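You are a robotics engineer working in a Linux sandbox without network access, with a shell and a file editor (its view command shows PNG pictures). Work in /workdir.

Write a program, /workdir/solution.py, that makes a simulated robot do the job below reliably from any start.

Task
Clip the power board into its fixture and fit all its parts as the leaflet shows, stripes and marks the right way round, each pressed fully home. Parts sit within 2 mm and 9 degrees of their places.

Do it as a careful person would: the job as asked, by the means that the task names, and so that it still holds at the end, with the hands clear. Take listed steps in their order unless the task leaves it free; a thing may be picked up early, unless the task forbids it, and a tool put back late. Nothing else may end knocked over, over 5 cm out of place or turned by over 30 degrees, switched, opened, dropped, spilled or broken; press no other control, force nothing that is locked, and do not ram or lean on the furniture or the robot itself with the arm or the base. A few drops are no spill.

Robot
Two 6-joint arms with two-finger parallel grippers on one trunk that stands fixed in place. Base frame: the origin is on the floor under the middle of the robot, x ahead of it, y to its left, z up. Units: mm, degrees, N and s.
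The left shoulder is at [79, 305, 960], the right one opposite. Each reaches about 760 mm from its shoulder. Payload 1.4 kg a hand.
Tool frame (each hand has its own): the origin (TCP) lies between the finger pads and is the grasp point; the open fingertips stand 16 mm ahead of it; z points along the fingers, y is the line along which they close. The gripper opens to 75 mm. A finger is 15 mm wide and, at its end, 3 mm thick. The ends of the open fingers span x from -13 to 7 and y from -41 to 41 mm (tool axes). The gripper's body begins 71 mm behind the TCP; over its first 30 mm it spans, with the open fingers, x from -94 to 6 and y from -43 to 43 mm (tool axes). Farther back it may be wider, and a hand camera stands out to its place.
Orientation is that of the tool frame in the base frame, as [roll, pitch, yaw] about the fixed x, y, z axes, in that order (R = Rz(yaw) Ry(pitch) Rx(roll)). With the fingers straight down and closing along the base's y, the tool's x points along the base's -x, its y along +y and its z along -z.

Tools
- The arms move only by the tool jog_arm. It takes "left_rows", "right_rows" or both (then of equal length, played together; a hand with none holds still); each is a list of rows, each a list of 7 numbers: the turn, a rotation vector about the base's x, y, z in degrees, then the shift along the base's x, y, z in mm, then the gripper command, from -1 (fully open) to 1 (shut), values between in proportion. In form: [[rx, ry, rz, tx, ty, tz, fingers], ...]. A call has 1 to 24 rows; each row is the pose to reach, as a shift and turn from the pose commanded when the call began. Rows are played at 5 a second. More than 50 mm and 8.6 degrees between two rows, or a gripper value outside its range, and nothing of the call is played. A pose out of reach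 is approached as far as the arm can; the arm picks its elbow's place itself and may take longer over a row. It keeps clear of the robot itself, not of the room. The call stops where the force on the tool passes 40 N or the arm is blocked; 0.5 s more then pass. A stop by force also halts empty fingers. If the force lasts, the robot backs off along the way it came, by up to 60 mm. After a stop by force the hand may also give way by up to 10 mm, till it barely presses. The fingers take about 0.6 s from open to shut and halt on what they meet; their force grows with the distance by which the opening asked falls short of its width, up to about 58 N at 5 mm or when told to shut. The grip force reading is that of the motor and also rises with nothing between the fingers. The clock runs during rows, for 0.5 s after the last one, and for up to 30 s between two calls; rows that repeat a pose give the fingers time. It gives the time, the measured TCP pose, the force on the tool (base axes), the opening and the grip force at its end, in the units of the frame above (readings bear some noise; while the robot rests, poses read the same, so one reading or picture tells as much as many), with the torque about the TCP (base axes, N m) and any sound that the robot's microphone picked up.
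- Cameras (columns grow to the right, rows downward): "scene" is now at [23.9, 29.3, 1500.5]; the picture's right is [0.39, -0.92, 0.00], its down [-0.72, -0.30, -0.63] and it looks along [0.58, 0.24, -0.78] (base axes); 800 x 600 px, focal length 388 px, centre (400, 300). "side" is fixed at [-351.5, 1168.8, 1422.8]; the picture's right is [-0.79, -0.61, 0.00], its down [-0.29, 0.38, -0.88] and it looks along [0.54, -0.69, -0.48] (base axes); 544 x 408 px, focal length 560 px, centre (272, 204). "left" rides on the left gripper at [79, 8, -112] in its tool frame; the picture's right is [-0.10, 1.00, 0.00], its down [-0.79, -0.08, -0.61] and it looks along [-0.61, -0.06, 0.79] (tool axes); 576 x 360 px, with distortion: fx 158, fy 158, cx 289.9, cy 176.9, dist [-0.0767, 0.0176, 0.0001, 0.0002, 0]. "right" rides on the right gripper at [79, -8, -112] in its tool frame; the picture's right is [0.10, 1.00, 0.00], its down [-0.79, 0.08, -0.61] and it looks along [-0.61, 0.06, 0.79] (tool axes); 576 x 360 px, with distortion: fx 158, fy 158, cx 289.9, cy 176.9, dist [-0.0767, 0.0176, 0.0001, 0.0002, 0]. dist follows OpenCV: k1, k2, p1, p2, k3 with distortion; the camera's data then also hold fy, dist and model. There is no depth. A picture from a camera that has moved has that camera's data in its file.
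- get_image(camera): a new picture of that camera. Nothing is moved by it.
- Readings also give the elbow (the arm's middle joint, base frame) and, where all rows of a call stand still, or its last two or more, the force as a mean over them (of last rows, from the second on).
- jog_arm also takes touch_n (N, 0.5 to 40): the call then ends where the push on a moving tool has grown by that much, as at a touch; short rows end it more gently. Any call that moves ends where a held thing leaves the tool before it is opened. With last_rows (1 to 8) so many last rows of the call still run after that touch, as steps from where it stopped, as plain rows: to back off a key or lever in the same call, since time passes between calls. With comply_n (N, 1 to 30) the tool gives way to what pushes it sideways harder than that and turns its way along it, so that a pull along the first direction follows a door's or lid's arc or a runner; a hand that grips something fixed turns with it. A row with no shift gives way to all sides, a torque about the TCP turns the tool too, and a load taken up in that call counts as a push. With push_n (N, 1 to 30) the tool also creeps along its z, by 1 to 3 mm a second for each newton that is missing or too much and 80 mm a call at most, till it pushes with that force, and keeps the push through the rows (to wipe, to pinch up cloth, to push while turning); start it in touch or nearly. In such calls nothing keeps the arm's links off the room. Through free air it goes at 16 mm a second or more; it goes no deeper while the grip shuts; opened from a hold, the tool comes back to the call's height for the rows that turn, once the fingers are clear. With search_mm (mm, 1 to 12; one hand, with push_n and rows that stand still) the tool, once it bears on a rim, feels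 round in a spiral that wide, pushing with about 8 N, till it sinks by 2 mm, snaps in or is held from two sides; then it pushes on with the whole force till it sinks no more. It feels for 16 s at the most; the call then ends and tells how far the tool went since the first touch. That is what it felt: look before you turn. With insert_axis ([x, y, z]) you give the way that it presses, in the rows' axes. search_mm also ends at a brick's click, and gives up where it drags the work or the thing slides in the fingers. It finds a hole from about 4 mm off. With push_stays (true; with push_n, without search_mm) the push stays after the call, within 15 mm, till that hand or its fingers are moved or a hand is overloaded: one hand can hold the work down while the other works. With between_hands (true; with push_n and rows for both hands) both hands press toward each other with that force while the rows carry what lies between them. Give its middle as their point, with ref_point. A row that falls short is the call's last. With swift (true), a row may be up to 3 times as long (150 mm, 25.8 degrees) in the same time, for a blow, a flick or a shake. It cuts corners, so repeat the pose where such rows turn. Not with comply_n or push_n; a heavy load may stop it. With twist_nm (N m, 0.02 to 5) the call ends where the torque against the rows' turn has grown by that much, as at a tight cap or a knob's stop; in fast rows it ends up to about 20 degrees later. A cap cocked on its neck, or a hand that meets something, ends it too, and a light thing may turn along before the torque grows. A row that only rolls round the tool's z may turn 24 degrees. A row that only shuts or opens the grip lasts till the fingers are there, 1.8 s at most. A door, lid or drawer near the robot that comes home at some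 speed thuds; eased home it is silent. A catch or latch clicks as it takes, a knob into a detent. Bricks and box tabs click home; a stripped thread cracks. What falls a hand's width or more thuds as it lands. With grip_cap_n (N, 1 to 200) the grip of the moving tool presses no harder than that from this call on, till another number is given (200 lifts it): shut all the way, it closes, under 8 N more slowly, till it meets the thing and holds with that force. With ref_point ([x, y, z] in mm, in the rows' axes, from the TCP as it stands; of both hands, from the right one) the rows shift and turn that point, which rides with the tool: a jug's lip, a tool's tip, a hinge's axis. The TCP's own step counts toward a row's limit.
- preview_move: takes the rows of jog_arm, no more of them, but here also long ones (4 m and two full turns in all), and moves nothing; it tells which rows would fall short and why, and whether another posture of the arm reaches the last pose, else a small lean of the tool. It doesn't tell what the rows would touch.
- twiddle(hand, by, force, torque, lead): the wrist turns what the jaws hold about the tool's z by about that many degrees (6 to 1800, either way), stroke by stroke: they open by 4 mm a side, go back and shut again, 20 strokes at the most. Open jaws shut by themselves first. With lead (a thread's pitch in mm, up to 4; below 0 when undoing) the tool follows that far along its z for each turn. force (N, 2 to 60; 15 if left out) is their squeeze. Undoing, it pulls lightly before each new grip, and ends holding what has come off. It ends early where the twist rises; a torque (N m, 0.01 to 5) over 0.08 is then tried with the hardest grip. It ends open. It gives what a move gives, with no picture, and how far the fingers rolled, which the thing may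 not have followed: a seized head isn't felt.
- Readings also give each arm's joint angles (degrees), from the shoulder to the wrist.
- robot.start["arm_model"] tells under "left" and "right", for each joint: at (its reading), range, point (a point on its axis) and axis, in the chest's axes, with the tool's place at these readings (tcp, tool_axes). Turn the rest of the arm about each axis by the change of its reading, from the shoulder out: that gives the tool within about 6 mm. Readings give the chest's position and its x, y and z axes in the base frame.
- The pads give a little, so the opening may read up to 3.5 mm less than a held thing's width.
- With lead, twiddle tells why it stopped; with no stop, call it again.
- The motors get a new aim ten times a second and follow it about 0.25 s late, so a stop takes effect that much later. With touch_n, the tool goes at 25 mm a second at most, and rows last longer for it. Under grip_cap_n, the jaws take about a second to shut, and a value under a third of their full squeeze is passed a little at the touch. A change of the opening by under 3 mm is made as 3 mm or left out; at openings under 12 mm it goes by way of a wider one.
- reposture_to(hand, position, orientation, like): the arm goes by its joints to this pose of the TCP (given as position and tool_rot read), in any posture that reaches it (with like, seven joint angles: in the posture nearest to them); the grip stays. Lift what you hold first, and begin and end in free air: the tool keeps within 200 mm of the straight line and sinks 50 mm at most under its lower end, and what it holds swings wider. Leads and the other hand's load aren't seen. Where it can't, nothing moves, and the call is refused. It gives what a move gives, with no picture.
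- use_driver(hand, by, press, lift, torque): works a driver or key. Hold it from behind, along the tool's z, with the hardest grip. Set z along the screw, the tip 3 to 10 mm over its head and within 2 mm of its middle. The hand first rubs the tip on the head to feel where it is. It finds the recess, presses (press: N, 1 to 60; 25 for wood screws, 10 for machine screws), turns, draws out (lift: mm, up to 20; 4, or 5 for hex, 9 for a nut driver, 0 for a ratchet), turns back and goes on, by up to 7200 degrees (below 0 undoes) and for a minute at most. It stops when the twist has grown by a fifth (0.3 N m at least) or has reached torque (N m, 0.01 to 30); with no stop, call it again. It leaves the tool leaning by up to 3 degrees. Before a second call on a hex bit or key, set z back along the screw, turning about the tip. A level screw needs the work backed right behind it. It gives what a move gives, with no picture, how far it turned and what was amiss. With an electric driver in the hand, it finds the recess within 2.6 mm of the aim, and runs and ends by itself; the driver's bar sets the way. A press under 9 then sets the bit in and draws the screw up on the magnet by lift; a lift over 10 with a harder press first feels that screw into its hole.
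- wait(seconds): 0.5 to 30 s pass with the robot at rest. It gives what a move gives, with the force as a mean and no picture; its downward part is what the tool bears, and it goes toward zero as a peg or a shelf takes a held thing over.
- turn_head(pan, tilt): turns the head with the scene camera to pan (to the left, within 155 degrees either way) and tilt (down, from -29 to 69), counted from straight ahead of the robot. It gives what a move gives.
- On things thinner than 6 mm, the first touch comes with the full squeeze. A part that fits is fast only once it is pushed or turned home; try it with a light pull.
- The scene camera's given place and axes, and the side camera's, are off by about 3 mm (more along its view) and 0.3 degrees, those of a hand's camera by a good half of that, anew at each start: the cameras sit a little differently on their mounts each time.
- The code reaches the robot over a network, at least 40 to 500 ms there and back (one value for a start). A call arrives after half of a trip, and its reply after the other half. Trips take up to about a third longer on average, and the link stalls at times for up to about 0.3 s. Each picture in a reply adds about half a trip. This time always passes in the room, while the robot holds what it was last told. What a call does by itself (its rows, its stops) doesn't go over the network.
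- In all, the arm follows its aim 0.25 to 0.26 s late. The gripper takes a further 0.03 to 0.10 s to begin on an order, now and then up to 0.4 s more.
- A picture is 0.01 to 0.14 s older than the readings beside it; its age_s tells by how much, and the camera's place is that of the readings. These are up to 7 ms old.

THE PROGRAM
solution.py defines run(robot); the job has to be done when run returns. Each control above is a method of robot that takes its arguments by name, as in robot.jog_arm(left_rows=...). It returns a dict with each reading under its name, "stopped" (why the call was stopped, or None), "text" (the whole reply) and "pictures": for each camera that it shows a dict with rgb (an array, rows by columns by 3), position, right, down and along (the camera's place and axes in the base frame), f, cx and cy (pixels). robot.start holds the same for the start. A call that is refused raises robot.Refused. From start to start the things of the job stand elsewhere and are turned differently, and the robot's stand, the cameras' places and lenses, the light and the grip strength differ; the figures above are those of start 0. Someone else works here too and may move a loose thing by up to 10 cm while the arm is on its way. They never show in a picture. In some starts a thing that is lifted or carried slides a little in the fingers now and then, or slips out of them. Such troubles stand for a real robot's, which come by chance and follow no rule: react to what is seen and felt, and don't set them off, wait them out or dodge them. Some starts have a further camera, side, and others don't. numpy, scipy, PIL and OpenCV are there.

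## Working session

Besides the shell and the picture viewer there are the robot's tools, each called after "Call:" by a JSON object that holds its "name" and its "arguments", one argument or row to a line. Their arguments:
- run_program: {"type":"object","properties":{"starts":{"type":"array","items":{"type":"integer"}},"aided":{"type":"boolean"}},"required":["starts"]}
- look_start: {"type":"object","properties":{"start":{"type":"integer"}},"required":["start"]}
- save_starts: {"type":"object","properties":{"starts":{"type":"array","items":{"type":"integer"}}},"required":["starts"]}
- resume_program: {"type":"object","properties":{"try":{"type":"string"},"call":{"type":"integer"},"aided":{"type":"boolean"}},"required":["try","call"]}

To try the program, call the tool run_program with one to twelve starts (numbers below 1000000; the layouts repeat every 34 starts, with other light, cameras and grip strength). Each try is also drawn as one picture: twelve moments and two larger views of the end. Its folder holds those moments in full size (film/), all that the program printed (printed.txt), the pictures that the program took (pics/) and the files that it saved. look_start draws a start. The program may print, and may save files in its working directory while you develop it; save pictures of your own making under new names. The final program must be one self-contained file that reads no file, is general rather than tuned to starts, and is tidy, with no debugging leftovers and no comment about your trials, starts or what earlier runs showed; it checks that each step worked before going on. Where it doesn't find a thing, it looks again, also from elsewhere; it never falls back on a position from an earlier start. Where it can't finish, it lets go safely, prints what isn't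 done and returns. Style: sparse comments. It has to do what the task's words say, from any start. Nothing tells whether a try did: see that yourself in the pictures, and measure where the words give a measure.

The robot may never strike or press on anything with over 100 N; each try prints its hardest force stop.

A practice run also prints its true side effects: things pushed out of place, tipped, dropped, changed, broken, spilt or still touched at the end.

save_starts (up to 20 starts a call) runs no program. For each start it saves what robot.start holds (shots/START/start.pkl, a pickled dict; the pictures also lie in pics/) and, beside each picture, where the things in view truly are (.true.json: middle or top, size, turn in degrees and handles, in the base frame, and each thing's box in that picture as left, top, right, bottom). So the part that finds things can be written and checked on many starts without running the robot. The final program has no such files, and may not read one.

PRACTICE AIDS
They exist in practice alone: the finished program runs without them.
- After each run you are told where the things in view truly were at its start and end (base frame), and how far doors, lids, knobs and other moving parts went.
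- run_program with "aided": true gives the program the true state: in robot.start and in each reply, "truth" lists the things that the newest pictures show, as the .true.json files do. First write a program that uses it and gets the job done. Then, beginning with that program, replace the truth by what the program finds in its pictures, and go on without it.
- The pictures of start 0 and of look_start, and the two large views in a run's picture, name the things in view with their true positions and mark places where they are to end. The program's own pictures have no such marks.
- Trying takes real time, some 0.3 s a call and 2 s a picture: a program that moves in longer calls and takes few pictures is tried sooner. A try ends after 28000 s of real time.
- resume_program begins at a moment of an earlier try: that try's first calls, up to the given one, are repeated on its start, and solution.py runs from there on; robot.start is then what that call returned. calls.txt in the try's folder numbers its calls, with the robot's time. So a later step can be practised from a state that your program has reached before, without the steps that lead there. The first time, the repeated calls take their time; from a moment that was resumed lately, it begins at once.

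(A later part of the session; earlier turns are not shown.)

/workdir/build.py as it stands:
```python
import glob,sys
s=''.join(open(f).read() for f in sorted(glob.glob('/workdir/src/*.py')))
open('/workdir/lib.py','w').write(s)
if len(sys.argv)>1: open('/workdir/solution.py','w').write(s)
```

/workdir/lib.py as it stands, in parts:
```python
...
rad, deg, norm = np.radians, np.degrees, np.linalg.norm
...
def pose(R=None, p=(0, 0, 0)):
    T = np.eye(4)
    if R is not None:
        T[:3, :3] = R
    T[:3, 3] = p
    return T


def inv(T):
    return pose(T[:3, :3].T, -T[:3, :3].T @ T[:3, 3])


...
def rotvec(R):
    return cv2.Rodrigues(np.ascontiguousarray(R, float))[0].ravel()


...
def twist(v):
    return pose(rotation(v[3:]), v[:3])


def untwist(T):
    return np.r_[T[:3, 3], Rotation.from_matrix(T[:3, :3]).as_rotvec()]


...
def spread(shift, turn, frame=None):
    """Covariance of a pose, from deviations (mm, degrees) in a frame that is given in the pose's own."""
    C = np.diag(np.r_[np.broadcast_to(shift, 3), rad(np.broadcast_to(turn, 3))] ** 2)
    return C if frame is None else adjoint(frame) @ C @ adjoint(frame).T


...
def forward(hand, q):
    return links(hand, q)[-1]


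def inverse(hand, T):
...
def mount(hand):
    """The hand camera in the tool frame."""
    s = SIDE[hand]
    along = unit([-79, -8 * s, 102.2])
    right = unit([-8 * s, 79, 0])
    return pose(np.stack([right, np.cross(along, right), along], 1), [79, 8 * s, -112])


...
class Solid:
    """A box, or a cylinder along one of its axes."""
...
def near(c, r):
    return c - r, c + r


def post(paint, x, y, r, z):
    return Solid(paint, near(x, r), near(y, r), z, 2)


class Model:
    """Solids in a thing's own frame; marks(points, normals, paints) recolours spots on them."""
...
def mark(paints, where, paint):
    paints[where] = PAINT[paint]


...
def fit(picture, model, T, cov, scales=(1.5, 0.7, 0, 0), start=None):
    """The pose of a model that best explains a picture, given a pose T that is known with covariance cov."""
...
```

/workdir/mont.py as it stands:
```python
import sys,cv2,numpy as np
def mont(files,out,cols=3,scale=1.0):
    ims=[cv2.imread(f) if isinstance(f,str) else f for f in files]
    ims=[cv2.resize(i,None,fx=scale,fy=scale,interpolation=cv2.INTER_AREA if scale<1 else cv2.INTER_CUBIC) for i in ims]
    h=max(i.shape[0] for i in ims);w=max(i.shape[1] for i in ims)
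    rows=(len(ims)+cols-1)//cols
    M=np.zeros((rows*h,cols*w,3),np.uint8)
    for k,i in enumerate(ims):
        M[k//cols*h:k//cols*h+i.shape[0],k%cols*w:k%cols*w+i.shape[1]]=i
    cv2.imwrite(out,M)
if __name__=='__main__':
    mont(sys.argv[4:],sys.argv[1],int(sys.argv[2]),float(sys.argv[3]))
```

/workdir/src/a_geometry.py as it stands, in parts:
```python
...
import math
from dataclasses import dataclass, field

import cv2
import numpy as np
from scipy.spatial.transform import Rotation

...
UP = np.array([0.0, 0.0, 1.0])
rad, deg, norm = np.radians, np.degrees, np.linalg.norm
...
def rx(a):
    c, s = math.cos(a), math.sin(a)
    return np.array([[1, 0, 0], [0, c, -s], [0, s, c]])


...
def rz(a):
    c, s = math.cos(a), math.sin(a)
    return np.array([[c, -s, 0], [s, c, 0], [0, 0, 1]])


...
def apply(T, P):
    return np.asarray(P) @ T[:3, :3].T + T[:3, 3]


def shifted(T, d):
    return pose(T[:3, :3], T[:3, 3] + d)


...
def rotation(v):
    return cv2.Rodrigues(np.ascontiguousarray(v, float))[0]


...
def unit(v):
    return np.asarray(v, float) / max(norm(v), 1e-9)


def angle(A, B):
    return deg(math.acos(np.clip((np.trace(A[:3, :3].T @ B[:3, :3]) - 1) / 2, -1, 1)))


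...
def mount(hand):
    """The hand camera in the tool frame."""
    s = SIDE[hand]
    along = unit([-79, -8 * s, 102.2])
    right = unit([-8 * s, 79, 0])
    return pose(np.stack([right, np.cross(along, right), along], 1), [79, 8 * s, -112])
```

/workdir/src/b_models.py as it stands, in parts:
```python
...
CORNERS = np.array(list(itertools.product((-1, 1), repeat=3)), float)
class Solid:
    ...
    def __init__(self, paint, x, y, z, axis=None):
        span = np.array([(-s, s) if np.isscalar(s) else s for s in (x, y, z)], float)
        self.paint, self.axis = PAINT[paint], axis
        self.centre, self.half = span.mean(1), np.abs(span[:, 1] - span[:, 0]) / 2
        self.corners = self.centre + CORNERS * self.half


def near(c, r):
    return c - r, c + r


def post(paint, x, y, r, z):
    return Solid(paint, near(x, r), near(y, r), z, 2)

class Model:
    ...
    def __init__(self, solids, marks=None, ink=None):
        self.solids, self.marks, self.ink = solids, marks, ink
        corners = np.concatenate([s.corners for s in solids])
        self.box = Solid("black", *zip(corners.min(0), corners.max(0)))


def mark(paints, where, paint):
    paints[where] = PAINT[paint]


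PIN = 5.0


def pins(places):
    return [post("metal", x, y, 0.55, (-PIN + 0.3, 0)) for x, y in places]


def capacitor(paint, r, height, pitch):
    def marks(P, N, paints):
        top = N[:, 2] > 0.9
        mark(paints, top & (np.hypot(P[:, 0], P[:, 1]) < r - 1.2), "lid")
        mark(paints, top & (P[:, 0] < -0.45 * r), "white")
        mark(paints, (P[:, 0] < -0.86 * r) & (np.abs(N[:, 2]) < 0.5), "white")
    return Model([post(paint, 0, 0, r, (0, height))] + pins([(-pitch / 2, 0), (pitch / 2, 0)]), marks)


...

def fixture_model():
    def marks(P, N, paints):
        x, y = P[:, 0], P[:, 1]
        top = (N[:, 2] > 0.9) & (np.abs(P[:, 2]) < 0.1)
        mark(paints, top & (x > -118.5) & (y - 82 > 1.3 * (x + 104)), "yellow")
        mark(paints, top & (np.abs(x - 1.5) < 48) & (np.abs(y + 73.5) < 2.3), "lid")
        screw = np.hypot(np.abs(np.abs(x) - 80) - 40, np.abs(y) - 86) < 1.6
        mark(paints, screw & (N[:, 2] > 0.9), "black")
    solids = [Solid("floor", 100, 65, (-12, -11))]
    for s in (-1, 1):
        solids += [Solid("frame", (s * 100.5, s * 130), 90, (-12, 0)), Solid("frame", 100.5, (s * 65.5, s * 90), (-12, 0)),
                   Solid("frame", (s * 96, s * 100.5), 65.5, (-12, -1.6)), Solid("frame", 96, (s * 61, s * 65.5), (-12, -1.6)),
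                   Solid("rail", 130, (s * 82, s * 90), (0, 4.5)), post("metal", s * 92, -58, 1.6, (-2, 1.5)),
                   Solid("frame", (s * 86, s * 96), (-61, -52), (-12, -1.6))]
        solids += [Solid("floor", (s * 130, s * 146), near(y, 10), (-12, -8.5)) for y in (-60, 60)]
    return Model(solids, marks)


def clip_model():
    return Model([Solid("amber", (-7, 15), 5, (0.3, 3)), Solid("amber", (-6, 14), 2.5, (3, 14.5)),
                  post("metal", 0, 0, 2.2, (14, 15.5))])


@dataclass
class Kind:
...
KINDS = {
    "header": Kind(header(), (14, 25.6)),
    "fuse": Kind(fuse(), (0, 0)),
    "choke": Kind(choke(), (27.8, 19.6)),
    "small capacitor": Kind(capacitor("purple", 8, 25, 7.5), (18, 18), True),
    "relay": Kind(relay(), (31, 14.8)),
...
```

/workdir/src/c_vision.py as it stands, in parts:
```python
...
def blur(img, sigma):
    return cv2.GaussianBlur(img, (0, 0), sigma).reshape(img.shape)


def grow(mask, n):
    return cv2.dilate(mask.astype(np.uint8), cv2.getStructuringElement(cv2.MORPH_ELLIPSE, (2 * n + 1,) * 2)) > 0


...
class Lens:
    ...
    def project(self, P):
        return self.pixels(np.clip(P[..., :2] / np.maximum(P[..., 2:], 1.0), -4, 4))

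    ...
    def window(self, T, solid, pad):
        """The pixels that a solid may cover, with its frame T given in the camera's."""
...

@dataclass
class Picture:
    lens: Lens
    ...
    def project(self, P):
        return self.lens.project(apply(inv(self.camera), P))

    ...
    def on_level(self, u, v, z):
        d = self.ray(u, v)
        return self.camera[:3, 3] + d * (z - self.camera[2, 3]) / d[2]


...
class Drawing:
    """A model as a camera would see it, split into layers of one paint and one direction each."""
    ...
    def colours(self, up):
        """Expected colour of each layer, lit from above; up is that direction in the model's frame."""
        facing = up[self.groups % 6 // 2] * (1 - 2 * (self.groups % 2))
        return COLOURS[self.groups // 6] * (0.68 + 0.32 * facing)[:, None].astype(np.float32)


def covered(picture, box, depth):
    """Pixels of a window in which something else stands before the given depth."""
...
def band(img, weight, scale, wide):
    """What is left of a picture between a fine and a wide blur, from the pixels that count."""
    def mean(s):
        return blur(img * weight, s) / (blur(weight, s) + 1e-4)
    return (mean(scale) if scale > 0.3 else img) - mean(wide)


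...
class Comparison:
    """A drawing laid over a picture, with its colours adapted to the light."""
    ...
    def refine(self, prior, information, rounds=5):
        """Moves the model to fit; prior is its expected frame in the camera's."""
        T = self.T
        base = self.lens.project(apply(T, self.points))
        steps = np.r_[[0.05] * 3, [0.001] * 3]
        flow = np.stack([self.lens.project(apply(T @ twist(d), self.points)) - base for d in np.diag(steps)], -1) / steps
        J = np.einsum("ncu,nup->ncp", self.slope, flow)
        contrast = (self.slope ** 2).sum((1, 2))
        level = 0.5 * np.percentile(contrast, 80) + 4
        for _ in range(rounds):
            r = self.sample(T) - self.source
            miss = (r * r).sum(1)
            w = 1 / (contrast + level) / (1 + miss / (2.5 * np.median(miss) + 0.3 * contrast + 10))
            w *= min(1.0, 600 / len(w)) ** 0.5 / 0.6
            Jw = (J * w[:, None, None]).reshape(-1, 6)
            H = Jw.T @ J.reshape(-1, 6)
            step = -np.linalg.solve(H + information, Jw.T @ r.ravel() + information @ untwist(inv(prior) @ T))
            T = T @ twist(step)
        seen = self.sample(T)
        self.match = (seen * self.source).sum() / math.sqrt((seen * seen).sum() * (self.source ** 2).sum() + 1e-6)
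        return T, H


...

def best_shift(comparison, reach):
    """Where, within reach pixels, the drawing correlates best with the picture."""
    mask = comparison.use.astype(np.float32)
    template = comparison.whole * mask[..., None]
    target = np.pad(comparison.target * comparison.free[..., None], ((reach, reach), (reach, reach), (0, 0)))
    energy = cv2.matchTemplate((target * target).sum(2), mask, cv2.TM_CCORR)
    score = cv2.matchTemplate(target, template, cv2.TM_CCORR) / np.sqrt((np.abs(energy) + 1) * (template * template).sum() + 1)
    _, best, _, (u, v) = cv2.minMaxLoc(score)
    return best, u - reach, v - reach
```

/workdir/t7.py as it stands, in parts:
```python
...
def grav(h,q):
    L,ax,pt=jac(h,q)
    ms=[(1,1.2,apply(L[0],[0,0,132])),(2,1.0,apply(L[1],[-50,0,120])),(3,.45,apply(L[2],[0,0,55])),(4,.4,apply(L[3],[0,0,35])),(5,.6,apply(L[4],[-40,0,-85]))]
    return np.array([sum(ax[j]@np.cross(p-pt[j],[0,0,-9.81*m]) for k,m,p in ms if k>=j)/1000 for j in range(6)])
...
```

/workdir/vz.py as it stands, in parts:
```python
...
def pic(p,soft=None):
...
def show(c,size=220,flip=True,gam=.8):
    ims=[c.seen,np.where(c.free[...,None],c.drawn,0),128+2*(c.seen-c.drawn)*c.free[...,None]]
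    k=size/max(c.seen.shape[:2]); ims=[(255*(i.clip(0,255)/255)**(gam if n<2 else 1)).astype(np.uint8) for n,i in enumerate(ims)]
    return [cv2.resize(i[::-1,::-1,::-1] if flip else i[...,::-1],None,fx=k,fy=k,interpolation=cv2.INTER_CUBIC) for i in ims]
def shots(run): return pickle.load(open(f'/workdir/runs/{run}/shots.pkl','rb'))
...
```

```bash
cd /workdir && cat > t8.py <<'E'
from t7 import *
for r in (22,7,12):
  for h in SIDE:
    O=[o for o in D if o['r']==r and o['h']==h and o['match']>.6 and o['tag'][0]=='cal']
    for o in O:
        o['q']=inverse(h,o['tool']); o['g']=grav(h,o['q']); o['m']=inv(o['tool'])@o['cam']; o['b']=np.tanh(deg(o['tag'][2]-o['q'])/.2); o['W']=np.linalg.cholesky(np.linalg.inv(o['cov']*4+spread(.3,.1))).T
    for name,sd in (('tool',[3]*6+[.1,.1,.1,.5,.5,0]+[.2]*6+[15]*3+[.2]*3+[0]*6+[0]*3),('scale',[3]*6+[.1,.1,.1,.5,.5,0]+[.2]*6+[1.7]*3+[.2]*3+[3]*6+[0]*3),('base',[3]*6+[.1,.1,.1,.5,.5,0]+[.2]*6+[1.7]*3+[.2]*3+[0]*6+[20]*3)):
        sd=np.array(sd+[.5,.5,.3],float)
        def errs(x):
            y=x*sd;F=O[0]['F']@twist([y[33],y[34],0,0,0,rad(y[35])]);M=twist(np.r_[y[18:21],rad(y[21:24])]);out=[]
            for o in O:
                q=o['q']+rad(y[:6]+y[6:12]*o['g']+y[12:18]*o['b']);T=forward(h,q)
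                T[:3,3]=forward(h,q+rad(y[24:30]))[:3,3]+y[30:33]
                out.append(untwist(inv(inv(o['cam'])@o['T'])@inv(T@M@o['m'])@F))
            return np.array(out)
        def res(x): return np.r_[np.concatenate([o['W']@e for o,e in zip(O,errs(x))]),x]
        s=least_squares(res,np.zeros(36),loss='cauchy',f_scale=2,max_nfev=15);e=errs(s.x)*[1,1,1,57,57,57]
        print(r,h,len(O),name,round(s.cost),'mad',np.median(np.abs(e),0)*1.48,'|',(s.x*sd)[sd>0])
E
OMP_NUM_THREADS=1 python t8.py
```

```text
left [-0.63  0.14 -0.07  0.14  0.16 -0.18] [0.18 0.19 0.16 0.05 0.06 0.06]
[[-0.0966, -0.7874, -0.6088, 78.9963], [0.9953, -0.0766, -0.0589, 7.3669], [-0.0003, -0.6116, 0.7911, -112.145], [0.0, 0.0, 0.0, 1.0]]
right [ 0.56  0.48  0.62  0.12 -0.05  0.15] [0.21 0.2  0.21 0.06 0.05 0.05]
[[0.0982, -0.7872, -0.6089, 78.2997], [0.9952, 0.0771, 0.0608, -7.362], [-0.0009, -0.6119, 0.7909, -111.8085], [0.0, 0.0, 0.0, 1.0]]
22 left 37 tool 324 mad [1.68 0.53 1.47 1.29 0.29 0.1 ] | [  0.47   0.78  -0.43   3.83   1.81   0.32  -0.     0.01  -0.05   0.84  -0.11  -0.21  -0.05  -0.01  -0.    -0.07  -0.07  -0.45   0.53  -0.29  -0.12   0.06  -0.    -1.3  -14.01   0.34]
22 left 37 scale 294 mad [0.91 0.62 1.42 1.18 0.24 0.1 ] | [  0.62   0.62   0.37   2.77   1.98   0.25   0.     0.04   0.     0.62  -0.1   -0.19  -0.07  -0.    -0.01  -0.05  -0.08  -0.4    0.39  -1.37   0.07   0.08  -0.     0.18  -0.29  -0.54   1.46  -0.77
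  -0.32  -0.94 -19.39   0.12]
22 left 37 base 297 mad [0.77 0.46 1.35 1.24 0.33 0.1 ] | [ 0.86 -0.73  0.76  3.75  1.65  0.4  -0.    0.09 -0.06  0.52 -0.14 -0.19 -0.07 -0.   -0.02 -0.04 -0.07 -0.39  0.13 -2.5  -0.17  0.07 -0.   20.    2.54 -2.45 -0.   -0.01  0.02]
22 right 33 tool 215 mad [0.79 0.75 1.37 0.71 0.4  0.18] | [-0.38 -0.53  0.1   0.11  0.31  0.97 -0.    0.06  0.05  0.48 -0.03 -0.23 -0.07 -0.05 -0.08 -0.06 -0.08  0.49  0.14 -1.41 -0.   -0.24  0.    0.32 -0.4   0.13]
22 right 33 scale 199 mad [0.94 0.73 1.55 0.74 0.28 0.19] | [-0.7  -0.35  0.12  0.    0.38  0.85  0.    0.06  0.05  0.41  0.   -0.24 -0.03 -0.03 -0.06 -0.07 -0.06  0.43  0.04 -0.96 -0.05 -0.22  0.    0.15 -0.32  0.14  0.03 -0.84  0.02  0.19 -0.33 -0.07]
22 right 33 base 214 mad [0.71 0.8  1.46 0.82 0.35 0.17] | [-0.49 -0.57  0.2   0.07  0.29  1.   -0.    0.06  0.06  0.45  0.08 -0.22 -0.07 -0.04 -0.08 -0.07 -0.08  0.56  0.1  -1.44 -0.   -0.27  0.    0.15  1.66  0.95  0.   -0.    0.01]
7 left 39 tool 176 mad [0.56 0.6  1.01 0.62 0.5  0.12] | [-0.76 -0.45  0.3   0.72 -1.05  0.2  -0.    0.05  0.02  0.38  0.07 -0.17 -0.05  0.   -0.   -0.06 -0.04  0.55 -3.69  0.33 -0.08  0.08 -0.   -0.09 -3.24  0.46]
7 left 39 scale 163 mad [0.64 0.59 1.13 0.47 0.35 0.13] | [-0.58 -0.17  0.17  0.47 -0.78  0.4   0.    0.05  0.04  0.3  -0.03 -0.17 -0.04  0.   -0.01 -0.06 -0.04  0.45 -1.28  0.16 -0.02  0.15  0.01 -0.29 -0.24  0.09  0.4  -0.95  2.66 -0.06 -4.09  0.48]
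7 left 39 base 171 mad [0.55 0.65 1.01 0.67 0.49 0.13] | [-0.3  -0.51  0.36  0.7  -1.06  0.23 -0.    0.05  0.03  0.37  0.14 -0.17 -0.04  0.01 -0.   -0.06 -0.04  0.56 -3.64  0.34 -0.07  0.08  0.02  6.08  3.03  0.42  0.   -0.    0.01]
7 right 37 tool 186 mad [0.75 0.47 0.99 0.59 0.31 0.12] | [-0.76 -0.45  0.18 -0.45 -2.02 -3.44  0.    0.06  0.02  0.21  0.24 -0.18 -0.05 -0.03 -0.01 -0.05 -0.05  4.1   0.78 -3.86 -0.08 -0.13 -0.01 -0.13  0.26  0.15]
7 right 37 scale 157 mad [0.62 0.39 1.14 0.4  0.22 0.17] | [-1.03 -0.25 -0.01 -0.2  -1.58 -3.51  0.    0.05 -0.04  0.21  0.09 -0.18 -0.05 -0.03 -0.01 -0.05 -0.04  3.56 -0.08 -3.8  -0.37  0.06 -0.01  0.09  0.01  0.26  0.06 -1.36  0.53 -0.04  0.02 -0.06]
7 right 37 base 189 mad [0.7  0.51 0.99 0.58 0.3  0.12] | [-0.93 -0.27  0.05 -0.49 -2.02 -3.47 -0.    0.05  0.02  0.26  0.25 -0.18 -0.05 -0.03 -0.   -0.05 -0.05  4.07  0.8  -3.52 -0.09 -0.11 -0.02 -1.69  0.74  0.56  0.    0.    0.01]
12 left 38 tool 355 mad [1.3  0.58 1.34 1.3  0.28 0.1 ] | [  0.7   -0.67   0.87   3.46   0.32   0.58  -0.     0.08  -0.03   0.39   0.41  -0.17  -0.06   0.     0.01  -0.    -0.06   2.9    2.7   -3.83  -0.06   0.02  -0.     0.83 -22.55  -0.7 ]
12 left 38 scale 437 mad [2.61 1.43 2.69 0.87 0.38 0.16] | [-1.01  1.83  0.09  2.27  0.84  0.42 -0.   -0.07  0.02  0.81 -0.73 -0.25 -0.03 -0.06 -0.01 -0.01 -0.01  3.67  0.75  1.2   0.19 -0.13 -0.01 -0.14 -0.14 -1.89  0.26 -0.94 -2.5  -0.31 -0.76  0.86]
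12 left 38 base 343 mad [1.41 0.6  1.36 1.32 0.26 0.1 ] | [-0.05 -0.57  0.77  3.45  0.32  0.53  0.    0.08 -0.03  0.44  0.48 -0.17 -0.06  0.    0.01  0.   -0.06  2.93  2.68 -3.35 -0.06  0.02 -0.02 18.33 -0.    0.57 -0.   -0.01  0.01]
12 right 34 tool 199 mad [0.61 0.64 1.17 0.76 0.37 0.13] | [-0.26  0.56 -0.72  1.73 -0.   -1.64 -0.    0.01  0.03  0.19  0.32 -0.19 -0.06 -0.02 -0.   -0.04 -0.1  -1.79  1.99  2.09 -0.05  0.09 -0.01  0.07 -5.88  0.43]
12 right 34 scale 194 mad [0.68 0.64 1.29 0.64 0.27 0.13] | [-0.18  0.65 -0.19  1.16  0.15 -1.51  0.    0.    0.05  0.15  0.2  -0.18 -0.06 -0.01 -0.   -0.03 -0.11 -1.76  0.58  1.56 -0.11  0.07 -0.01 -0.22  0.12 -0.72  0.61 -0.63  1.46  0.19 -5.69  0.38]
12 right 34 base 192 mad [0.63 0.64 1.18 0.77 0.35 0.12] | [-0.68  0.34 -0.64  1.83 -0.   -1.62 -0.    0.02  0.04  0.12  0.26 -0.19 -0.06 -0.02 -0.01 -0.04 -0.1  -1.82  1.95  1.44 -0.05  0.08 -0.02  3.82  4.82 -1.    0.   -0.    0.01]
```

```bash
cd /workdir && cat > t8.py <<'E'
from t7 import *
for r in (22,7,12):
  for h in SIDE:
    O=[o for o in D if o['r']==r and o['h']==h and o['match']>.6 and o['tag'][0]=='cal']
    for o in O:
        o['q']=inverse(h,o['tool']); o['g']=grav(h,o['q']); o['m']=inv(o['tool'])@o['cam']; o['b']=np.tanh(deg(o['tag'][2]-o['q'])/.2); o['W']=np.linalg.cholesky(np.linalg.inv(o['cov']*4+spread(.3,.1))).T
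    qm=np.mean([o['q'] for o in O],0)
    for name,rot,gain,quad in (('plain',0,0,0),('rot',2,0,0),('gain',0,.7,0),('all',2,.7,.5)):
        sd=np.array([2]*6+[15]*3+[rot]*3+[2]*3+[.2]*3+[gain]*6+[quad]*6,float)
        def errs(x):
            y=x*sd;F=O[0]['F'];M=twist(np.r_[y[12:15],rad(y[15:18])]);out=[];c=pose(None,[450,0,760]);B=c@twist(np.r_[y[6:9],rad(y[9:12])])@inv(c)
            for o in O:
                d=o['q']-qm
                q=o['q']+rad(y[:6]+np.array([0,.06,.03,.4,.3,.3])*o['g']-np.array([.19,.06,.02,.02,.05,.07])*o['b']+y[18:24]*d+y[24:30]*d*d)
                out.append(untwist(inv(inv(o['cam'])@o['T'])@inv(B@forward(h,q)@M@o['m'])@F))
            return np.array(out)
        def res(x): return np.r_[np.concatenate([o['W']@e for o,e in zip(O,errs(x))]),x]
        s=least_squares(res,np.zeros(30),max_nfev=4,loss='soft_l1',f_scale=4)
        s=least_squares(res,s.x,loss='cauchy',f_scale=2,max_nfev=10);e=errs(s.x)*[1,1,1,57,57,57]
        print(r,h,len(O),name,round(s.cost),'mad',np.median(np.abs(e),0)*1.48,'|',(s.x*sd)[sd>0].round(1))
E
OMP_NUM_THREADS=1 python t8.py | tail -n +5
```

```text
22 left 37 plain 302 mad [0.79 0.56 1.32 1.24 0.39 0.11] | [ 0.9 -0.4  0.6  3.4  1.6  0.4 20.1  2.8  0.6 -0.3  0.2 -1.4 -0.2  0.  -0. ]
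22 left 37 rot 232 mad [0.91 0.47 0.99 0.39 0.2  0.09] | [ 0.1 -0.   0.6  3.4  1.5  0.7 16.3 -2.6  1.9  0.5 -1.1 -1.  -0.5  1.  -1.4  0.1  0.1 -0. ]
22 left 37 gain 295 mad [0.78 0.45 1.43 1.17 0.36 0.1 ] | [ 0.9 -0.9  0.7  3.7  1.6  0.4 21.2  2.2 -2.5 -0.4  0.3 -2.4 -0.1  0.1 -0.   0.2  0.5  0.2  0.1  0.3 -0. ]
22 left 37 all 222 mad [0.79 0.38 0.88 0.35 0.18 0.1 ] | [ 0.1  0.5  0.4  3.5  1.5  0.7 17.  -2.9  6.6  0.3 -1.6 -1.  -0.6  1.1 -0.   0.1  0.  -0.   0.  -0.1  0.  -0.  -0.4 -0.  -0.1  0.1  0.1 -0.2 -0.1 -0. ]
22 right 33 plain 219 mad [0.69 0.77 1.27 0.84 0.32 0.16] | [-0.5 -0.5  0.4  0.   0.3  1.   0.4  1.7  1.9  0.8  0.2 -1.4 -0.  -0.3  0. ]
22 right 33 rot 163 mad [0.75 0.79 0.95 0.42 0.23 0.12] | [-0.3  0.1  0.4 -0.  -0.1  1.3  4.   1.   6.8  0.  -1.3 -0.1  0.3 -0.2 -1.7 -0.  -0.2  0. ]
22 right 33 gain 217 mad [0.8  0.72 1.28 0.75 0.36 0.18] | [-0.5 -0.7  0.4  0.2  0.3  1.   0.4  2.1  0.2  0.8  0.1 -1.2 -0.  -0.3  0.   0.1  0.  -0.1 -0.1  0.1 -0.1]
22 right 33 all 150 mad [0.57 0.6  0.87 0.37 0.23 0.11] | [-0.3  0.8  0.6 -0.2 -0.   1.4  4.9  1.8 13.   0.3 -1.7 -0.1  0.4 -0.3 -1.1 -0.1 -0.2  0.   0.  -0.2 -0.1  0.  -0.2 -0.   0.1 -0.2  0.1 -0.2 -0.5 -0. ]
7 left 39 plain 174 mad [0.58 0.58 1.1  0.62 0.47 0.13] | [-0.3 -0.7  0.4  0.7 -1.1  0.2  6.3  3.  -0.   0.6 -3.6  0.5 -0.1  0.1  0. ]
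7 left 39 rot 103 mad [0.65 0.39 0.8  0.28 0.13 0.09] | [-0.5 -0.3  0.4  0.7 -1.3  0.4  6.4  1.6  2.2  0.4 -0.9 -0.3  0.3 -3.3  0.5  0.1  0.1  0. ]
7 left 39 gain 172 mad [0.53 0.61 1.12 0.72 0.47 0.12] | [-0.3 -0.7  0.2  1.  -1.1  0.2  6.3  3.1  0.4  0.7 -3.6  1.2 -0.   0.1  0.   0.1  0.2  0.1 -0.  -0.  -0. ]
7 left 39 all 97 mad [0.67 0.47 0.7  0.29 0.15 0.09] | [-0.5  0.4  0.   0.6 -1.3  0.4  6.   2.   7.   0.2 -1.1 -0.3  0.3 -3.2  1.4  0.1  0.1  0.  -0.  -0.1  0.1 -0.  -0.2 -0.  -0.1 -0.2  0.2 -0.2  0.   0. ]
7 right 37 plain 192 mad [0.89 0.51 1.19 0.58 0.3  0.16] | [-1.  -0.4 -0.2 -0.4 -2.  -3.5 -2.5  1.4 -0.1  4.   0.7 -3.2 -0.1 -0.1 -0. ]
7 right 37 rot 131 mad [0.72 0.29 0.5  0.36 0.18 0.1 ] | [-0.6 -0.1 -0.3 -0.4 -2.2 -3.3  0.4 -1.8  1.6 -0.4 -0.8 -0.4  3.7  0.2 -3.  -0.3  0.1 -0. ]
7 right 37 gain 212 mad [1.12 0.69 1.14 0.7  0.33 0.21] | [-0.9 -0.6 -0.2 -0.3 -2.  -3.4 -3.5 -0.3  0.5  3.1  0.7 -0.9 -0.   0.  -0.   0.1 -0.  -0.  -0.1 -0.3 -0. ]
7 right 37 all 114 mad [0.61 0.32 0.6  0.26 0.16 0.1 ] | [-0.6  0.8 -0.3 -0.6 -2.2 -3.2  1.2 -1.7 10.3 -0.  -1.4 -0.3  3.6  0.3 -0.9 -0.2  0.1 -0.  -0.  -0.1  0.1  0.  -0.5 -0.  -0.1 -0.1  0.   0.  -0.1 -0. ]
12 left 38 plain 348 mad [1.13 0.74 1.54 1.25 0.28 0.11] | [-0.1 -0.2  0.3  3.4  0.3  0.5 17.6  0.1  1.3  3.   2.7 -3.1 -0.   0.  -0. ]
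12 left 38 rot 329 mad [1.19 0.95 1.04 0.7  0.19 0.17] | [-0.5 -0.5  0.3  3.5  0.1  0.8 15.4 -1.8 -1.4  0.6 -0.4 -0.7  3.   3.1 -3.1 -0.1 -0.  -0. ]
12 left 38 gain 358 mad [1.53 0.53 1.25 1.23 0.37 0.14] | [-0.2 -0.8  0.8  3.5  0.3  0.4 19.  -0.9  0.3  2.6  2.5 -2.2 -0.   0.1 -0.   0.2  0.4  0.2  0.  -0.1 -0. ]
12 left 38 all 317 mad [1.32 0.53 1.05 0.84 0.22 0.15] | [-0.5 -0.4  0.3  3.7  0.1  0.8 16.6 -2.1  0.7  0.4 -0.6 -0.5  2.8  3.  -2.3 -0.   0.  -0.   0.   0.1  0.1 -0.  -0.2  0.  -0.1 -0.1 -0.  -0.1 -0.  -0.1]
12 right 34 plain 203 mad [0.63 0.53 1.34 0.73 0.34 0.15] | [-0.7 -0.3 -0.7  1.9  0.1 -1.6  3.8  4.8 -2.5 -1.9  1.9  2.2 -0.1  0.1 -0. ]
12 right 34 rot 193 mad [0.7  0.54 1.1  0.68 0.23 0.1 ] | [-0.4 -0.6 -0.6  1.9 -0.1 -1.5  5.   2.3 -3.8 -0.3 -0.1 -0.2 -1.8  1.6  2.6 -0.1  0.1 -0. ]
12 right 34 gain 192 mad [0.6  0.66 1.24 0.78 0.33 0.12] | [-0.7 -0.1 -0.7  1.8  0.  -1.6  3.7  4.6  0.2 -1.7  1.8  2.8 -0.1  0.1 -0.   0.1 -0.   0.2  0.2 -0.1 -0.1]
12 right 34 all 188 mad [0.59 0.52 1.17 0.78 0.17 0.1 ] | [-0.4 -0.  -0.5  1.5 -0.1 -1.5  5.8  2.7 -0.3 -0.2 -0.3 -0.2 -1.8  1.9  1.  -0.1  0.  -0.   0.1 -0.3  0.1  0.4  0.  -0.  -0.   0.   0.1  0.   0.  -0. ]
```

```bash
cd /workdir
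cat > tune.py <<'E'
from vz import *
def tune(build,par,views,rounds=3,prior=1.5,cov=None,step=.4,scale=0,fine=3):
    "views: list of [picture,T,Tprior]; refines T in place and returns params"
    names=list(par);x0=np.array([par[n] for n in names],float);x=x0.copy();cov=spread(4,3) if cov is None else cov
    for it in range(rounds):
        mk=lambda x:build(**dict(zip(names,x)))
        M=mk(x);var=[]
        for i in range(len(x)):
            pair=[]
            for s in(-1,1):
                m=mk(x+s*step*np.eye(len(x))[i]);m.box=M.box;pair.append(m)
            var.append(pair)
        H=np.eye(len(x))/prior**2;g=H@(x-x0);ms=[]
        for v in views:
            P=v[0];e=fit(P,M,v[2],cov,(scale,scale),start=v[1]);v[1]=e.T;ms.append(e.match)
            c=Comparison(P,M,v[1],scale,fine)
            if c.count<12: continue
            use=c.use;r=(c.whole-c.target)[use]
            cols=[]
            for a,b in var:
                ca,cb=Comparison(P,a,v[1],scale,fine),Comparison(P,b,v[1],scale,fine)
                cols.append(((cb.whole-ca.whole)/(2*step))[use])
            for d,s in zip(np.eye(6),[.3]*3+[.3/M.box.half.max()]*3):
                o=[]
                for sg in(-1,1):
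                    cc=Comparison(P,M,v[1]@twist(d*s*sg),scale,fine);W=np.zeros(P.rgb.shape,np.float32);u0,v0,u1,v1=cc.box;W[v0:v1,u0:u1]=cc.whole;u0,v0,u1,v1=c.box;o.append(W[v0:v1,u0:u1])
                cols.append(((o[1]-o[0])/(2*s))[use])
            J=np.stack(cols,-1);miss=(r*r).sum(1);s2=np.mean(miss)+5
            w=1/(1+miss/(3*s2))/s2/4
            Jw=(J*w[:,None,None]).reshape(-1,J.shape[-1]);A=Jw.T@J.reshape(-1,J.shape[-1]);b=Jw.T@r.ravel();n=len(x)
            I=np.linalg.inv(cov);App=A[n:,n:]+I;bp=b[n:]+I@untwist(inv(v[2])@v[1]);K=A[:n,n:]@np.linalg.inv(App)
            H+=A[:n,:n]-K@A[n:,:n];g+=b[:n]-K@bp
        x=x-np.clip(1.3*np.linalg.solve(H,g),-1.5,1.5)
        print(round(np.mean(ms),3),{n:round(float(a),1) for n,a in zip(names,x)},flush=True)
    print('sd',np.sqrt(np.diag(np.linalg.inv(H))))
    return dict(zip(names,x))
E
cat > t9.py <<'E'
from tune import *
def build(ox,oy,ri,rz_,lx,ly,lz,fz,cw,cz,c0,c1,bw,bz,ty,tw,tx,tz):
    def marks(P, N, paints):
        x, y = P[:, 0], P[:, 1]
        top = (N[:, 2] > 0.9) & (np.abs(P[:, 2]) < 0.1)
        mark(paints, top & (x > -tx) & (y - 82 > 1.3 * (x + tx-14.5)), "yellow")
        mark(paints, top & (np.abs(x - 1.5) < 48) & (np.abs(y + ty) < tw), "lid")
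        screw = np.hypot(np.abs(np.abs(x) - 80) - 40, np.abs(y) - 86) < 1.6
        mark(paints, screw & (N[:, 2] > 0.9), "black")
    solids = [Solid("floor", 100, 65, (-13, fz))]
    for s in (-1, 1):
        solids += [Solid("frame", (s * 100.5, s * ox), oy, (-12, 0)), Solid("frame", 100.5, (s * 65.5, s * oy), (-12, 0)),
                   Solid("frame", (s * lx, s * 100.5), 65.5, (-12, lz)), Solid("frame", lx, (s * ly, s * 65.5), (-12, lz)),
                   Solid("rail", ox, (s * ri, s * oy), (0, rz_)), post("metal", s * 92, -58, 1.6, (-2, 1.5)),
                   Solid("frame", (s * 86, s * lx), (-ly, -52), (-12, lz))]
        solids += [Solid("floor", (s * ox, s * 146), near(y, 10), (-12, tz)) for y in (-60, 60)]
        for sy in(-1,1): solids+=[Solid('amber',near(s*109,bw),(sy*(28+c0-1),sy*(28+c1+1)),(.3,bz)),Solid('amber',near(s*109,cw),(sy*(28+c0),sy*(28+c1)),(bz,cz))]
    return Model(solids, marks)
D=[o for o in pickle.load(open('cal.pkl','rb')) if o['tag'][0]=='cal' and o['match']>.7 and norm(o['cam'][:3,3]-o['F'][:3,3])<250]
print(len(D));D=D[::len(D)//14]
S={r:shots(f'009_start{r}') for r in(22,7,12)}
V=[[pic(S[o['r']][o['k']],.8),o['T'],o['T']] for o in D];del S
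p=tune(build,dict(ox=130,oy=90,ri=82,rz_=4.5,lx=96,ly=61,lz=-1.6,fz=-11,cw=2.5,cz=14.5,c0=-6,c1=14,bw=5,bz=3,ty=73.5,tw=2.3,tx=118.5,tz=-8.5),V,3,fine=2,step=.6)
print([deg(rotvec(v[1][:3,:3]@v[2][:3,:3].T)) for v in V])
E
time OMP_NUM_THREADS=1 python t9.py
```

```text
27
0.745 {'ox': 129.9, 'oy': 90.1, 'ri': 82.0, 'rz_': 4.3, 'lx': 95.8, 'ly': 60.7, 'lz': -1.8, 'fz': -10.7, 'cw': 2.3, 'cz': 15.2, 'c0': -6.3, 'c1': 14.2, 'bw': 4.9, 'bz': 3.2, 'ty': 73.8, 'tw': 2.6, 'tx': 118.1, 'tz': -8.7}
0.769 {'ox': 129.9, 'oy': 90.2, 'ri': 82.0, 'rz_': 4.1, 'lx': 95.6, 'ly': 60.5, 'lz': -1.9, 'fz': -10.5, 'cw': 2.2, 'cz': 15.5, 'c0': -6.4, 'c1': 14.4, 'bw': 4.9, 'bz': 3.4, 'ty': 74.0, 'tw': 2.6, 'tx': 117.9, 'tz': -8.9}
0.774 {'ox': 129.9, 'oy': 90.2, 'ri': 82.0, 'rz_': 4.0, 'lx': 95.4, 'ly': 60.3, 'lz': -2.0, 'fz': -10.4, 'cw': 2.1, 'cz': 15.8, 'c0': -6.5, 'c1': 14.4, 'bw': 4.9, 'bz': 3.4, 'ty': 74.0, 'tw': 2.6, 'tx': 117.8, 'tz': -9.1}
sd [0.02 0.01 0.01 0.02 0.02 0.01 0.02 0.03 0.02 0.04 0.03 0.03 0.02 0.04 0.01 0.01 0.04 0.07]
[array([-0.05, -0.02, -0.09]), array([-0.07,  0.41,  0.01]), array([-0.1 ,  0.32,  0.05]), array([0.04, 0.02, 0.03]), array([-0.12,  0.41, -0.03]), array([-0.07, -0.06, -0.06]), array([0.06, 0.12, 0.03]), array([ 0.01, -0.02, -0.03]), array([0.05, 0.1 , 0.03]), array([0.11, 0.23, 0.07]), array([0.09, 0.11, 0.  ]), array([-0.02,  0.02, -0.02]), array([0.06, 0.04, 0.07]), array([0.05, 0.08, 0.  ]), array([0.1 , 0.07, 0.01]), array([-0.  ,  0.11,  0.01]), array([ 0.22, -0.03, -0.05]), array([ 0.1 , -0.21,  0.16]), array([-0.01, -0.03, -0.02]), array([-0.05,  0.07, -0.03]), array([-0.02,  0.83, -0.05]), array([ 0.02, -0.09, -0.01]), array([-0.33,  3.23, -0.15]), array([ 0.01, -0.2 , -0.02]), array([ 0.01, -0.02,  0.06]), array([-0.07, -0.  , -0.04]), array([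 0.01, -0.11,  0.  ])]
real	3m12.988s
user	3m10.112s
sys	0m0.553s
```

```bash
cd /workdir && python - <<'E'
s=open('src/b_models.py').read()
a=s.index('def fixture_model');b=s.index('@dataclass\nclass Kind')
s=s[:a]+'''def fixture_model():
    def marks(P, N, paints):
        x, y = P[:, 0], P[:, 1]
        top = (N[:, 2] > 0.9) & (np.abs(P[:, 2]) < 0.1)
        mark(paints, top & (x > -117.8) & (y - 82 > 1.3 * (x + 103.3)), "yellow")
        mark(paints, top & (np.abs(x - 1.5) < 48) & (np.abs(y + 74) < 2.6), "lid")
        screw = np.hypot(np.abs(np.abs(x) - 80) - 40, np.abs(y) - 86) < 1.6
        mark(paints, screw & (N[:, 2] > 0.9), "black")
    solids = [Solid("floor", 100, 65, (-12, -10.3))]
    for s in (-1, 1):
        solids += [Solid("frame", (s * 100.5, s * 130), 90, (-12, 0)), Solid("frame", 100.5, (s * 65.5, s * 90), (-12, 0)),
                   Solid("frame", (s * 95, s * 100.5), 65.5, (-12, -1.8)), Solid("frame", 95, (s * 60, s * 65.5), (-12, -1.8)),
                   Solid("frame", (s * 86, s * 95), (-60, -52), (-12, -1.8)), post("metal", s * 92, -58, 1.6, (-2, 1.5)),
                   Solid("rail", 130, (s * 82, s * 90), (0, 4))]
        solids += [Solid("floor", (s * 130, s * 146), near(y, 10), (-12, -9)) for y in (-60, 60)]
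    return Model(solids, marks)


def clip_model():
    return Model([Solid("amber", (-7.5, 15.3), 4.9, (0.3, 3.4)), Solid("amber", (-6.5, 14.4), 2.1, (3.4, 15.5)),
                  post("metal", 0, 0, 2, (15, 16))])


'''+s[b:]
s=s.replace('''        self.corners = self.centre + CORNERS * self.half
''','''        self.corners = self.centre + CORNERS * self.half

    def outline(self):
        """Points whose hull is the solid."""
        if self.axis is None:
            return self.corners
        ring = [(math.cos(a), math.sin(a), end) for a in rad(np.arange(0, 360, 15)) for end in (-1, 1)]
        return self.centre + np.roll(ring, self.axis + 1, 1) * self.half
''')
s=s.replace('''        self.box = Solid("black", *zip(corners.min(0), corners.max(0)))
''','''        self.box = Solid("black", *zip(corners.min(0), corners.max(0)))

    @cached_property
    def hull(self):
        points = np.concatenate([s.outline() for s in self.solids])
        return points[ConvexHull(points).vertices]

    @cached_property
    def middle(self):
        return np.average([s.centre for s in self.solids], 0, [s.half.prod() for s in self.solids])

    @cached_property
    def rests(self):
        """The ways in which the thing can lie or stand on a level, as poses with its middle over the origin."""
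        faces, downs = ConvexHull(self.hull).equations, [-UP]
        for face in faces[np.argsort(-faces[:, :3] @ self.middle - faces[:, 3])]:
            foot = self.middle - face[:3] * (face[:3] @ self.middle + face[3])
            if (faces[:, :3] @ foot + faces[:, 3]).max() < 0.01 and max(d @ face[:3] for d in downs) < math.cos(rad(40)):
                downs.append(face[:3])
        turns = [rx(math.pi) if d[2] > 0.999 else rotation(unit(np.cross(d, -UP)) * math.acos(-d[2])) for d in downs]
        return [pose(R, [*-(R @ self.middle)[:2], -(self.hull @ R[2]).min()]) for R in turns]
''')
open('src/b_models.py','w').write(s)
s=open('src/a_geometry.py').read()
s=s.replace("from dataclasses import dataclass, field\n","from dataclasses import dataclass, field\nfrom functools import cached_property\n").replace("from scipy.spatial.transform","from scipy.spatial import ConvexHull\nfrom scipy.spatial.transform")
s=s.replace('''    along = unit([-79, -8 * s, 102.2])
    right = unit([-8 * s, 79, 0])
    return pose(np.stack([right, np.cross(along, right), along], 1), [79, 8 * s, -112])''','''    along, right = unit([-0.6088, -0.0598 * s, 0.791]), unit([-0.0598 * s, 0.6088, 0])
    return pose(np.stack([right, np.cross(along, right), along], 1), [78.6, 7.4 * s, -112])''')
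open('src/a_geometry.py','w').write(s)
s=open('src/c_vision.py').read()
a=s.index('def best_shift')
s=s[:a]+'''def squash(img):
    return img / np.sqrt((img * img).sum(2, keepdims=True) + 150)


class Search:
    """Tries many poses of a thing around one place in a picture."""

    def __init__(self, picture, place, size, reach):
        self.picture, self.lens = picture, picture.lens
        centre = apply(inv(picture.camera), place)
        self.box = u0, v0, u1, v1 = self.lens.window(pose(None, centre), Solid("black", *[size + reach] * 2, size / 3), 6)
        self.usable = min(u1 - u0, v1 - v0) > 16
        if not self.usable:
            return
        per_mm = self.lens.f / centre[2]
        self.scale = np.clip(0.05 * size * per_mm, 0.4, 4)
        self.reach = int(reach * per_mm) + 1
        seen = picture.rgb[v0:v1, u0:u1].astype(np.float32)
        free = ~grow(covered(picture, self.box, np.full(seen.shape[:2], centre[2] - size)), 1)
        self.ground = np.median(seen[free] if free.any() else seen.reshape(-1, 3), 0)
        free = free.astype(np.float32)[..., None]
        self.wide = 2.2 + 2 * self.scale
        pad = ((self.reach + 200,) * 2,) * 2
        self.target = np.pad(squash(band(seen, free, self.scale, self.wide)) * free, pad + ((0, 0),))
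        self.free = np.pad(free[..., 0], pad)

    def score(self, model, T):
        """How much of the picture the model explains near T, and the pose shifted along the level to where it does."""
        C = inv(self.picture.camera) @ T
        box = u0, v0, u1, v1 = self.lens.window(C, model.box, int(self.wide))
        a, b = u0 - self.box[0] + 200, v0 - self.box[1] + 200
        cut = np.s_[b:b + v1 - v0 + 2 * self.reach, a:a + u1 - u0 + 2 * self.reach]
        if min(u1 - u0, v1 - v0) < 6 or min(a, b) < 0 or self.free[cut].shape != (v1 - v0 + 2 * self.reach, u1 - u0 + 2 * self.reach):
            return -1e9, T
        drawing = Drawing(self.lens, model, C, box, 1)
        if not len(drawing.groups):
            return -1e9, T
        drawn = drawing.layers @ drawing.colours(T[2, :3]) - drawing.cover[..., None] * self.ground
        template = squash(blur(drawn, math.hypot(self.scale, self.lens.softness)) - blur(drawn, self.wide)).astype(np.float32)
        template *= grow(drawing.cover > 0, 2)[..., None]
        gain = 2 * cv2.matchTemplate(self.target[cut], template, cv2.TM_CCORR)
        gain -= 0.8 * cv2.matchTemplate(self.free[cut], (template * template).sum(2), cv2.TM_CCORR)
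        _, best, _, (du, dv) = cv2.minMaxLoc(gain)
        middle = apply(T, model.middle)
        uv = self.picture.project(middle) + (du - self.reach, dv - self.reach)
        return best, shifted(T, self.picture.on_level(*uv, middle[2]) - middle)

    def best(self, model, poses, keep):
        """The best poses that differ from each other."""
        found = []
        for gain, T in sorted((self.score(model, T) for T in poses) if self.usable else [], key=lambda g: -g[0]):
            if gain > 0 and len(found) < keep and all(angle(T, other) > 35 for _, other in found):
                found.append((gain, T))
        return found


def lying(model, place, level):
    """Poses of a thing at rest on a level."""
    return [pose(rz(yaw), [*place[:2], level]) @ rest for rest in model.rests for yaw in rad(np.arange(0, 360, 20))]
'''
s=s.replace('''        xy = cv2.getRectSubPix(self.lens.slopes[..., 0].copy(), (1, 1), (u + 1, v + 1)), \\
            cv2.getRectSubPix(self.lens.slopes[..., 1].copy(), (1, 1), (u + 1, v + 1))
        return self.camera[:3, :3] @ [xy[0].item(), xy[1].item(), 1.0]''','''        at = np.full((1, 1, 2), (u + 1, v + 1), np.float32)
        return self.camera[:3, :3] @ [*cv2.remap(self.lens.slopes, at, None, cv2.INTER_LINEAR, borderMode=cv2.BORDER_REPLICATE)[0, 0], 1]''')
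s=s.replace('''        return T, H
''','''        seen, source = squash(seen[None]), squash(self.source[None])
        self.gain = (2 * seen * source - source * source).sum()
        return T, H
''')
open('src/c_vision.py','w').write(s)
E
python build.py; cat > t10.py <<'E'
from vz import *
import sys
NAME={'signal header':'header','cartridge fuse':'fuse','ring choke':'choke','board relay':'relay','finned regulator':'regulator'}
def views(kind,runs=('006_start22','006_start25','006_start14')):
    for run in runs:
        for k,p in enumerate(shots(run)):
            if isinstance(p['tag'],tuple) and NAME.get(p['tag'][0],p['tag'][0])==kind: yield run,k,p
def find(P,M,c,keep=4):
    level=c[2]
    S=Search(P,c,norm(M.box.half),22)
    H=[]
    for T in lying(M,c,0): H.append(shifted(T,[0,0,c[2]-apply(T,M.box.centre)[2]]))
    out=[]
    for g,T in S.best(M,H,keep):
        e=fit(P,M,T,spread((6,6,6),(6,6,12),pose(T[:3,:3].T,M.middle)),(1.2,.7,0,0))
        if e.last: out.append((e.last.gain,g,e))
    return sorted(out,key=lambda o:-o[0])
if __name__=='__main__':
  for k,K in KINDS.items(): print(k,len(K.model.rests),[int(deg(math.acos(T[2,2]))) for T in K.model.rests])
  ims=[]
  for kind in sys.argv[1:]:
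    M=KINDS[kind].model;V=list(views(kind,('006_start22','006_start25')))
    V=sorted(V,key=lambda v:norm(v[2]['position']-v[2]['tag'][1]))[:6]
    for run,k,p in V:
        P=pic(p,.7);c=np.array(p['tag'][1]);t=time.time();o=find(P,M,c)
        print(kind,run,k,int(norm(p['position']-c)),[(int(a),int(g),round(e.match,2)) for a,g,e in o],round(time.time()-t,2))
        if o: ims+=show(o[0][2].last,240)[:2]
  mont(ims,'v/a.png',8)
E
rm -f v/*.png; OMP_NUM_THREADS=1 python t10.py header fuse choke "small capacitor" relay
```

```text
header 8 [0, 90, 180, 74, 90, 90, 40, 40]
fuse 8 [0, 157, 67, 97, 142, 52, 90, 90]
choke 7 [0, 92, 92, 92, 92, 142, 142]
small capacitor 9 [0, 90, 90, 90, 90, 90, 90, 90, 180]
relay 8 [0, 90, 90, 180, 90, 90, 49, 49]
four-way terminal 6 [0, 90, 90, 180, 90, 90]
three-way terminal 8 [0, 90, 90, 180, 90, 90, 46, 46]
transformer 10 [0, 91, 91, 180, 90, 90, 100, 100, 100, 100]
regulator 6 [0, 90, 90, 90, 90, 180]
large capacitor 8 [0, 90, 90, 90, 90, 90, 90, 180]
header 006_start25 14 81 [(201, 808, np.float32(0.55)), (148, 665, np.float32(0.55)), (-215, 824, np.float32(0.37)), (-522, 745, np.float32(0.1))] 1.17
header 006_start25 16 82 [(821, 1913, np.float32(0.81)), (-156, 375, np.float32(0.36)), (-512, 361, np.float32(0.18)), (-563, 448, np.float32(0.16))] 1.07
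header 006_start25 15 82 [(1028, 1602, np.float32(0.9)), (834, 1036, np.float32(0.88)), (776, 1174, np.float32(0.84)), (193, 931, np.float32(0.69))] 1.1
header 006_start25 17 86 [(327, 664, np.float32(0.56)), (177, 686, np.float32(0.59)), (159, 783, np.float32(0.6)), (-242, 553, np.float32(0.24))] 1.06
header 006_start25 13 88 [(400, 413, np.float32(0.91)), (383, 341, np.float32(0.81)), (378, 364, np.float32(0.94)), (318, 439, np.float32(0.82))] 1.0
header 006_start22 17 89 [(1295, 1099, np.float32(0.89)), (1217, 950, np.float32(0.89)), (391, 481, np.float32(0.7)), (365, 527, np.float32(0.68))] 1.04
fuse 006_start22 64 81 [(-96, 687, np.float32(0.27)), (-103, 687, np.float32(0.27)), (-286, 819, np.float32(0.21)), (-435, 819, np.float32(0.19))] 1.06
fuse 006_start22 67 88 [(494, 1017, np.float32(0.63)), (492, 1017, np.float32(0.62)), (-101, 992, np.float32(0.49)), (-133, 992, np.float32(0.49))] 1.03
fuse 006_start22 65 89 [(443, 752, np.float32(0.56)), (437, 752, np.float32(0.55)), (-78, 814, np.float32(0.42)), (-89, 814, np.float32(0.4))] 0.84
fuse 006_start22 68 90 [(290, 591, np.float32(0.6)), (262, 591, np.float32(0.59)), (-77, 528, np.float32(0.33)), (-119, 446, np.float32(0.32))] 1.0
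fuse 006_start22 63 92 [(568, 163, np.float32(0.62)), (567, 163, np.float32(0.62)), (535, 239, np.float32(0.61)), (532, 239, np.float32(0.61))] 0.95
fuse 006_start22 66 115 [(311, 419, np.float32(0.73)), (307, 419, np.float32(0.72)), (256, 408, np.float32(0.77)), (224, 422, np.float32(0.72))] 0.61
choke 006_start22 28 83 [(403, 1205, np.float32(0.67)), (402, 1205, np.float32(0.67)), (-523, 338, np.float32(0.28)), (-553, 338, np.float32(0.27))] 1.28
choke 006_start22 29 84 [(374, 1180, np.float32(0.66)), (373, 1180, np.float32(0.66)), (-249, 254, np.float32(0.56)), (-252, 254, np.float32(0.55))] 1.26
choke 006_start22 30 85 [(-76, 544, np.float32(0.41)), (-78, 544, np.float32(0.41)), (-533, 916, np.float32(0.29)), (-542, 916, np.float32(0.28))] 1.2
choke 006_start22 27 86 [(409, 1944, np.float32(0.69)), (401, 1944, np.float32(0.69)), (-675, 543, np.float32(0.13)), (-693, 543, np.float32(0.13))] 1.22
choke 006_start22 31 86 [(44, 586, np.float32(0.5)), (42, 586, np.float32(0.5)), (-410, 379, np.float32(0.2)), (-410, 379, np.float32(0.2))] 1.26
choke 006_start22 32 119 [(281, 641, np.float32(0.49)), (280, 641, np.float32(0.49))] 0.85
small capacitor 006_start25 26 78 [(145, 117, np.float32(0.54)), (113, 218, np.float32(0.57)), (-98, 66, np.float32(0.29)), (-200, 227, np.float32(0.24))] 1.38
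small capacitor 006_start25 28 78 [(-44, 397, np.float32(0.43)), (-189, 407, np.float32(0.15)), (-250, 402, np.float32(0.03)), (-305, 410, np.float32(-0.04))] 1.39
small capacitor 006_start25 27 80 [(58, 267, np.float32(0.41)), (48, 428, np.float32(0.37)), (-126, 219, np.float32(0.22)), (-197, 318, np.float32(0.21))] 1.3
small capacitor 006_start25 20 81 [(39, 126, np.float32(0.45)), (-138, 84, np.float32(0.28)), (-146, 12, np.float32(0.14))] 1.33
small capacitor 006_start25 22 83 [(-115, 309, np.float32(0.15)), (-119, 257, np.float32(0.14)), (-177, 231, np.float32(0.07)), (-299, 248, np.float32(0.18))] 1.32
small capacitor 006_start25 21 83 [(83, 360, np.float32(0.52)), (75, 139, np.float32(0.48)), (-179, 240, np.float32(0.32)), (-213, 145, np.float32(0.19))] 1.34
relay 006_start25 34 82 [(206, 253, np.float32(0.5)), (23, 231, np.float32(0.55)), (12, 252, np.float32(0.55)), (-324, 328, np.float32(0.17))] 1.26
relay 006_start25 32 82 [] 1.07
relay 006_start25 33 83 [(231, 17, np.float32(0.68)), (-137, 65, np.float32(0.12))] 1.22
relay 006_start25 35 83 [(446, 46, np.float32(0.8)), (134, 114, np.float32(0.5)), (48, 211, np.float32(0.4)), (-12, 30, np.float32(0.36))] 1.32
relay 006_start22 22 84 [(-1, 578, np.float32(0.53)), (-8, 612, np.float32(0.53)), (-29, 702, np.float32(0.52)), (-151, 646, np.float32(0.4))] 1.26
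relay 006_start22 21 86 [(842, 326, np.float32(0.83)), (468, 456, np.float32(0.63)), (456, 463, np.float32(0.61)), (394, 413, np.float32(0.59))] 1.2
```

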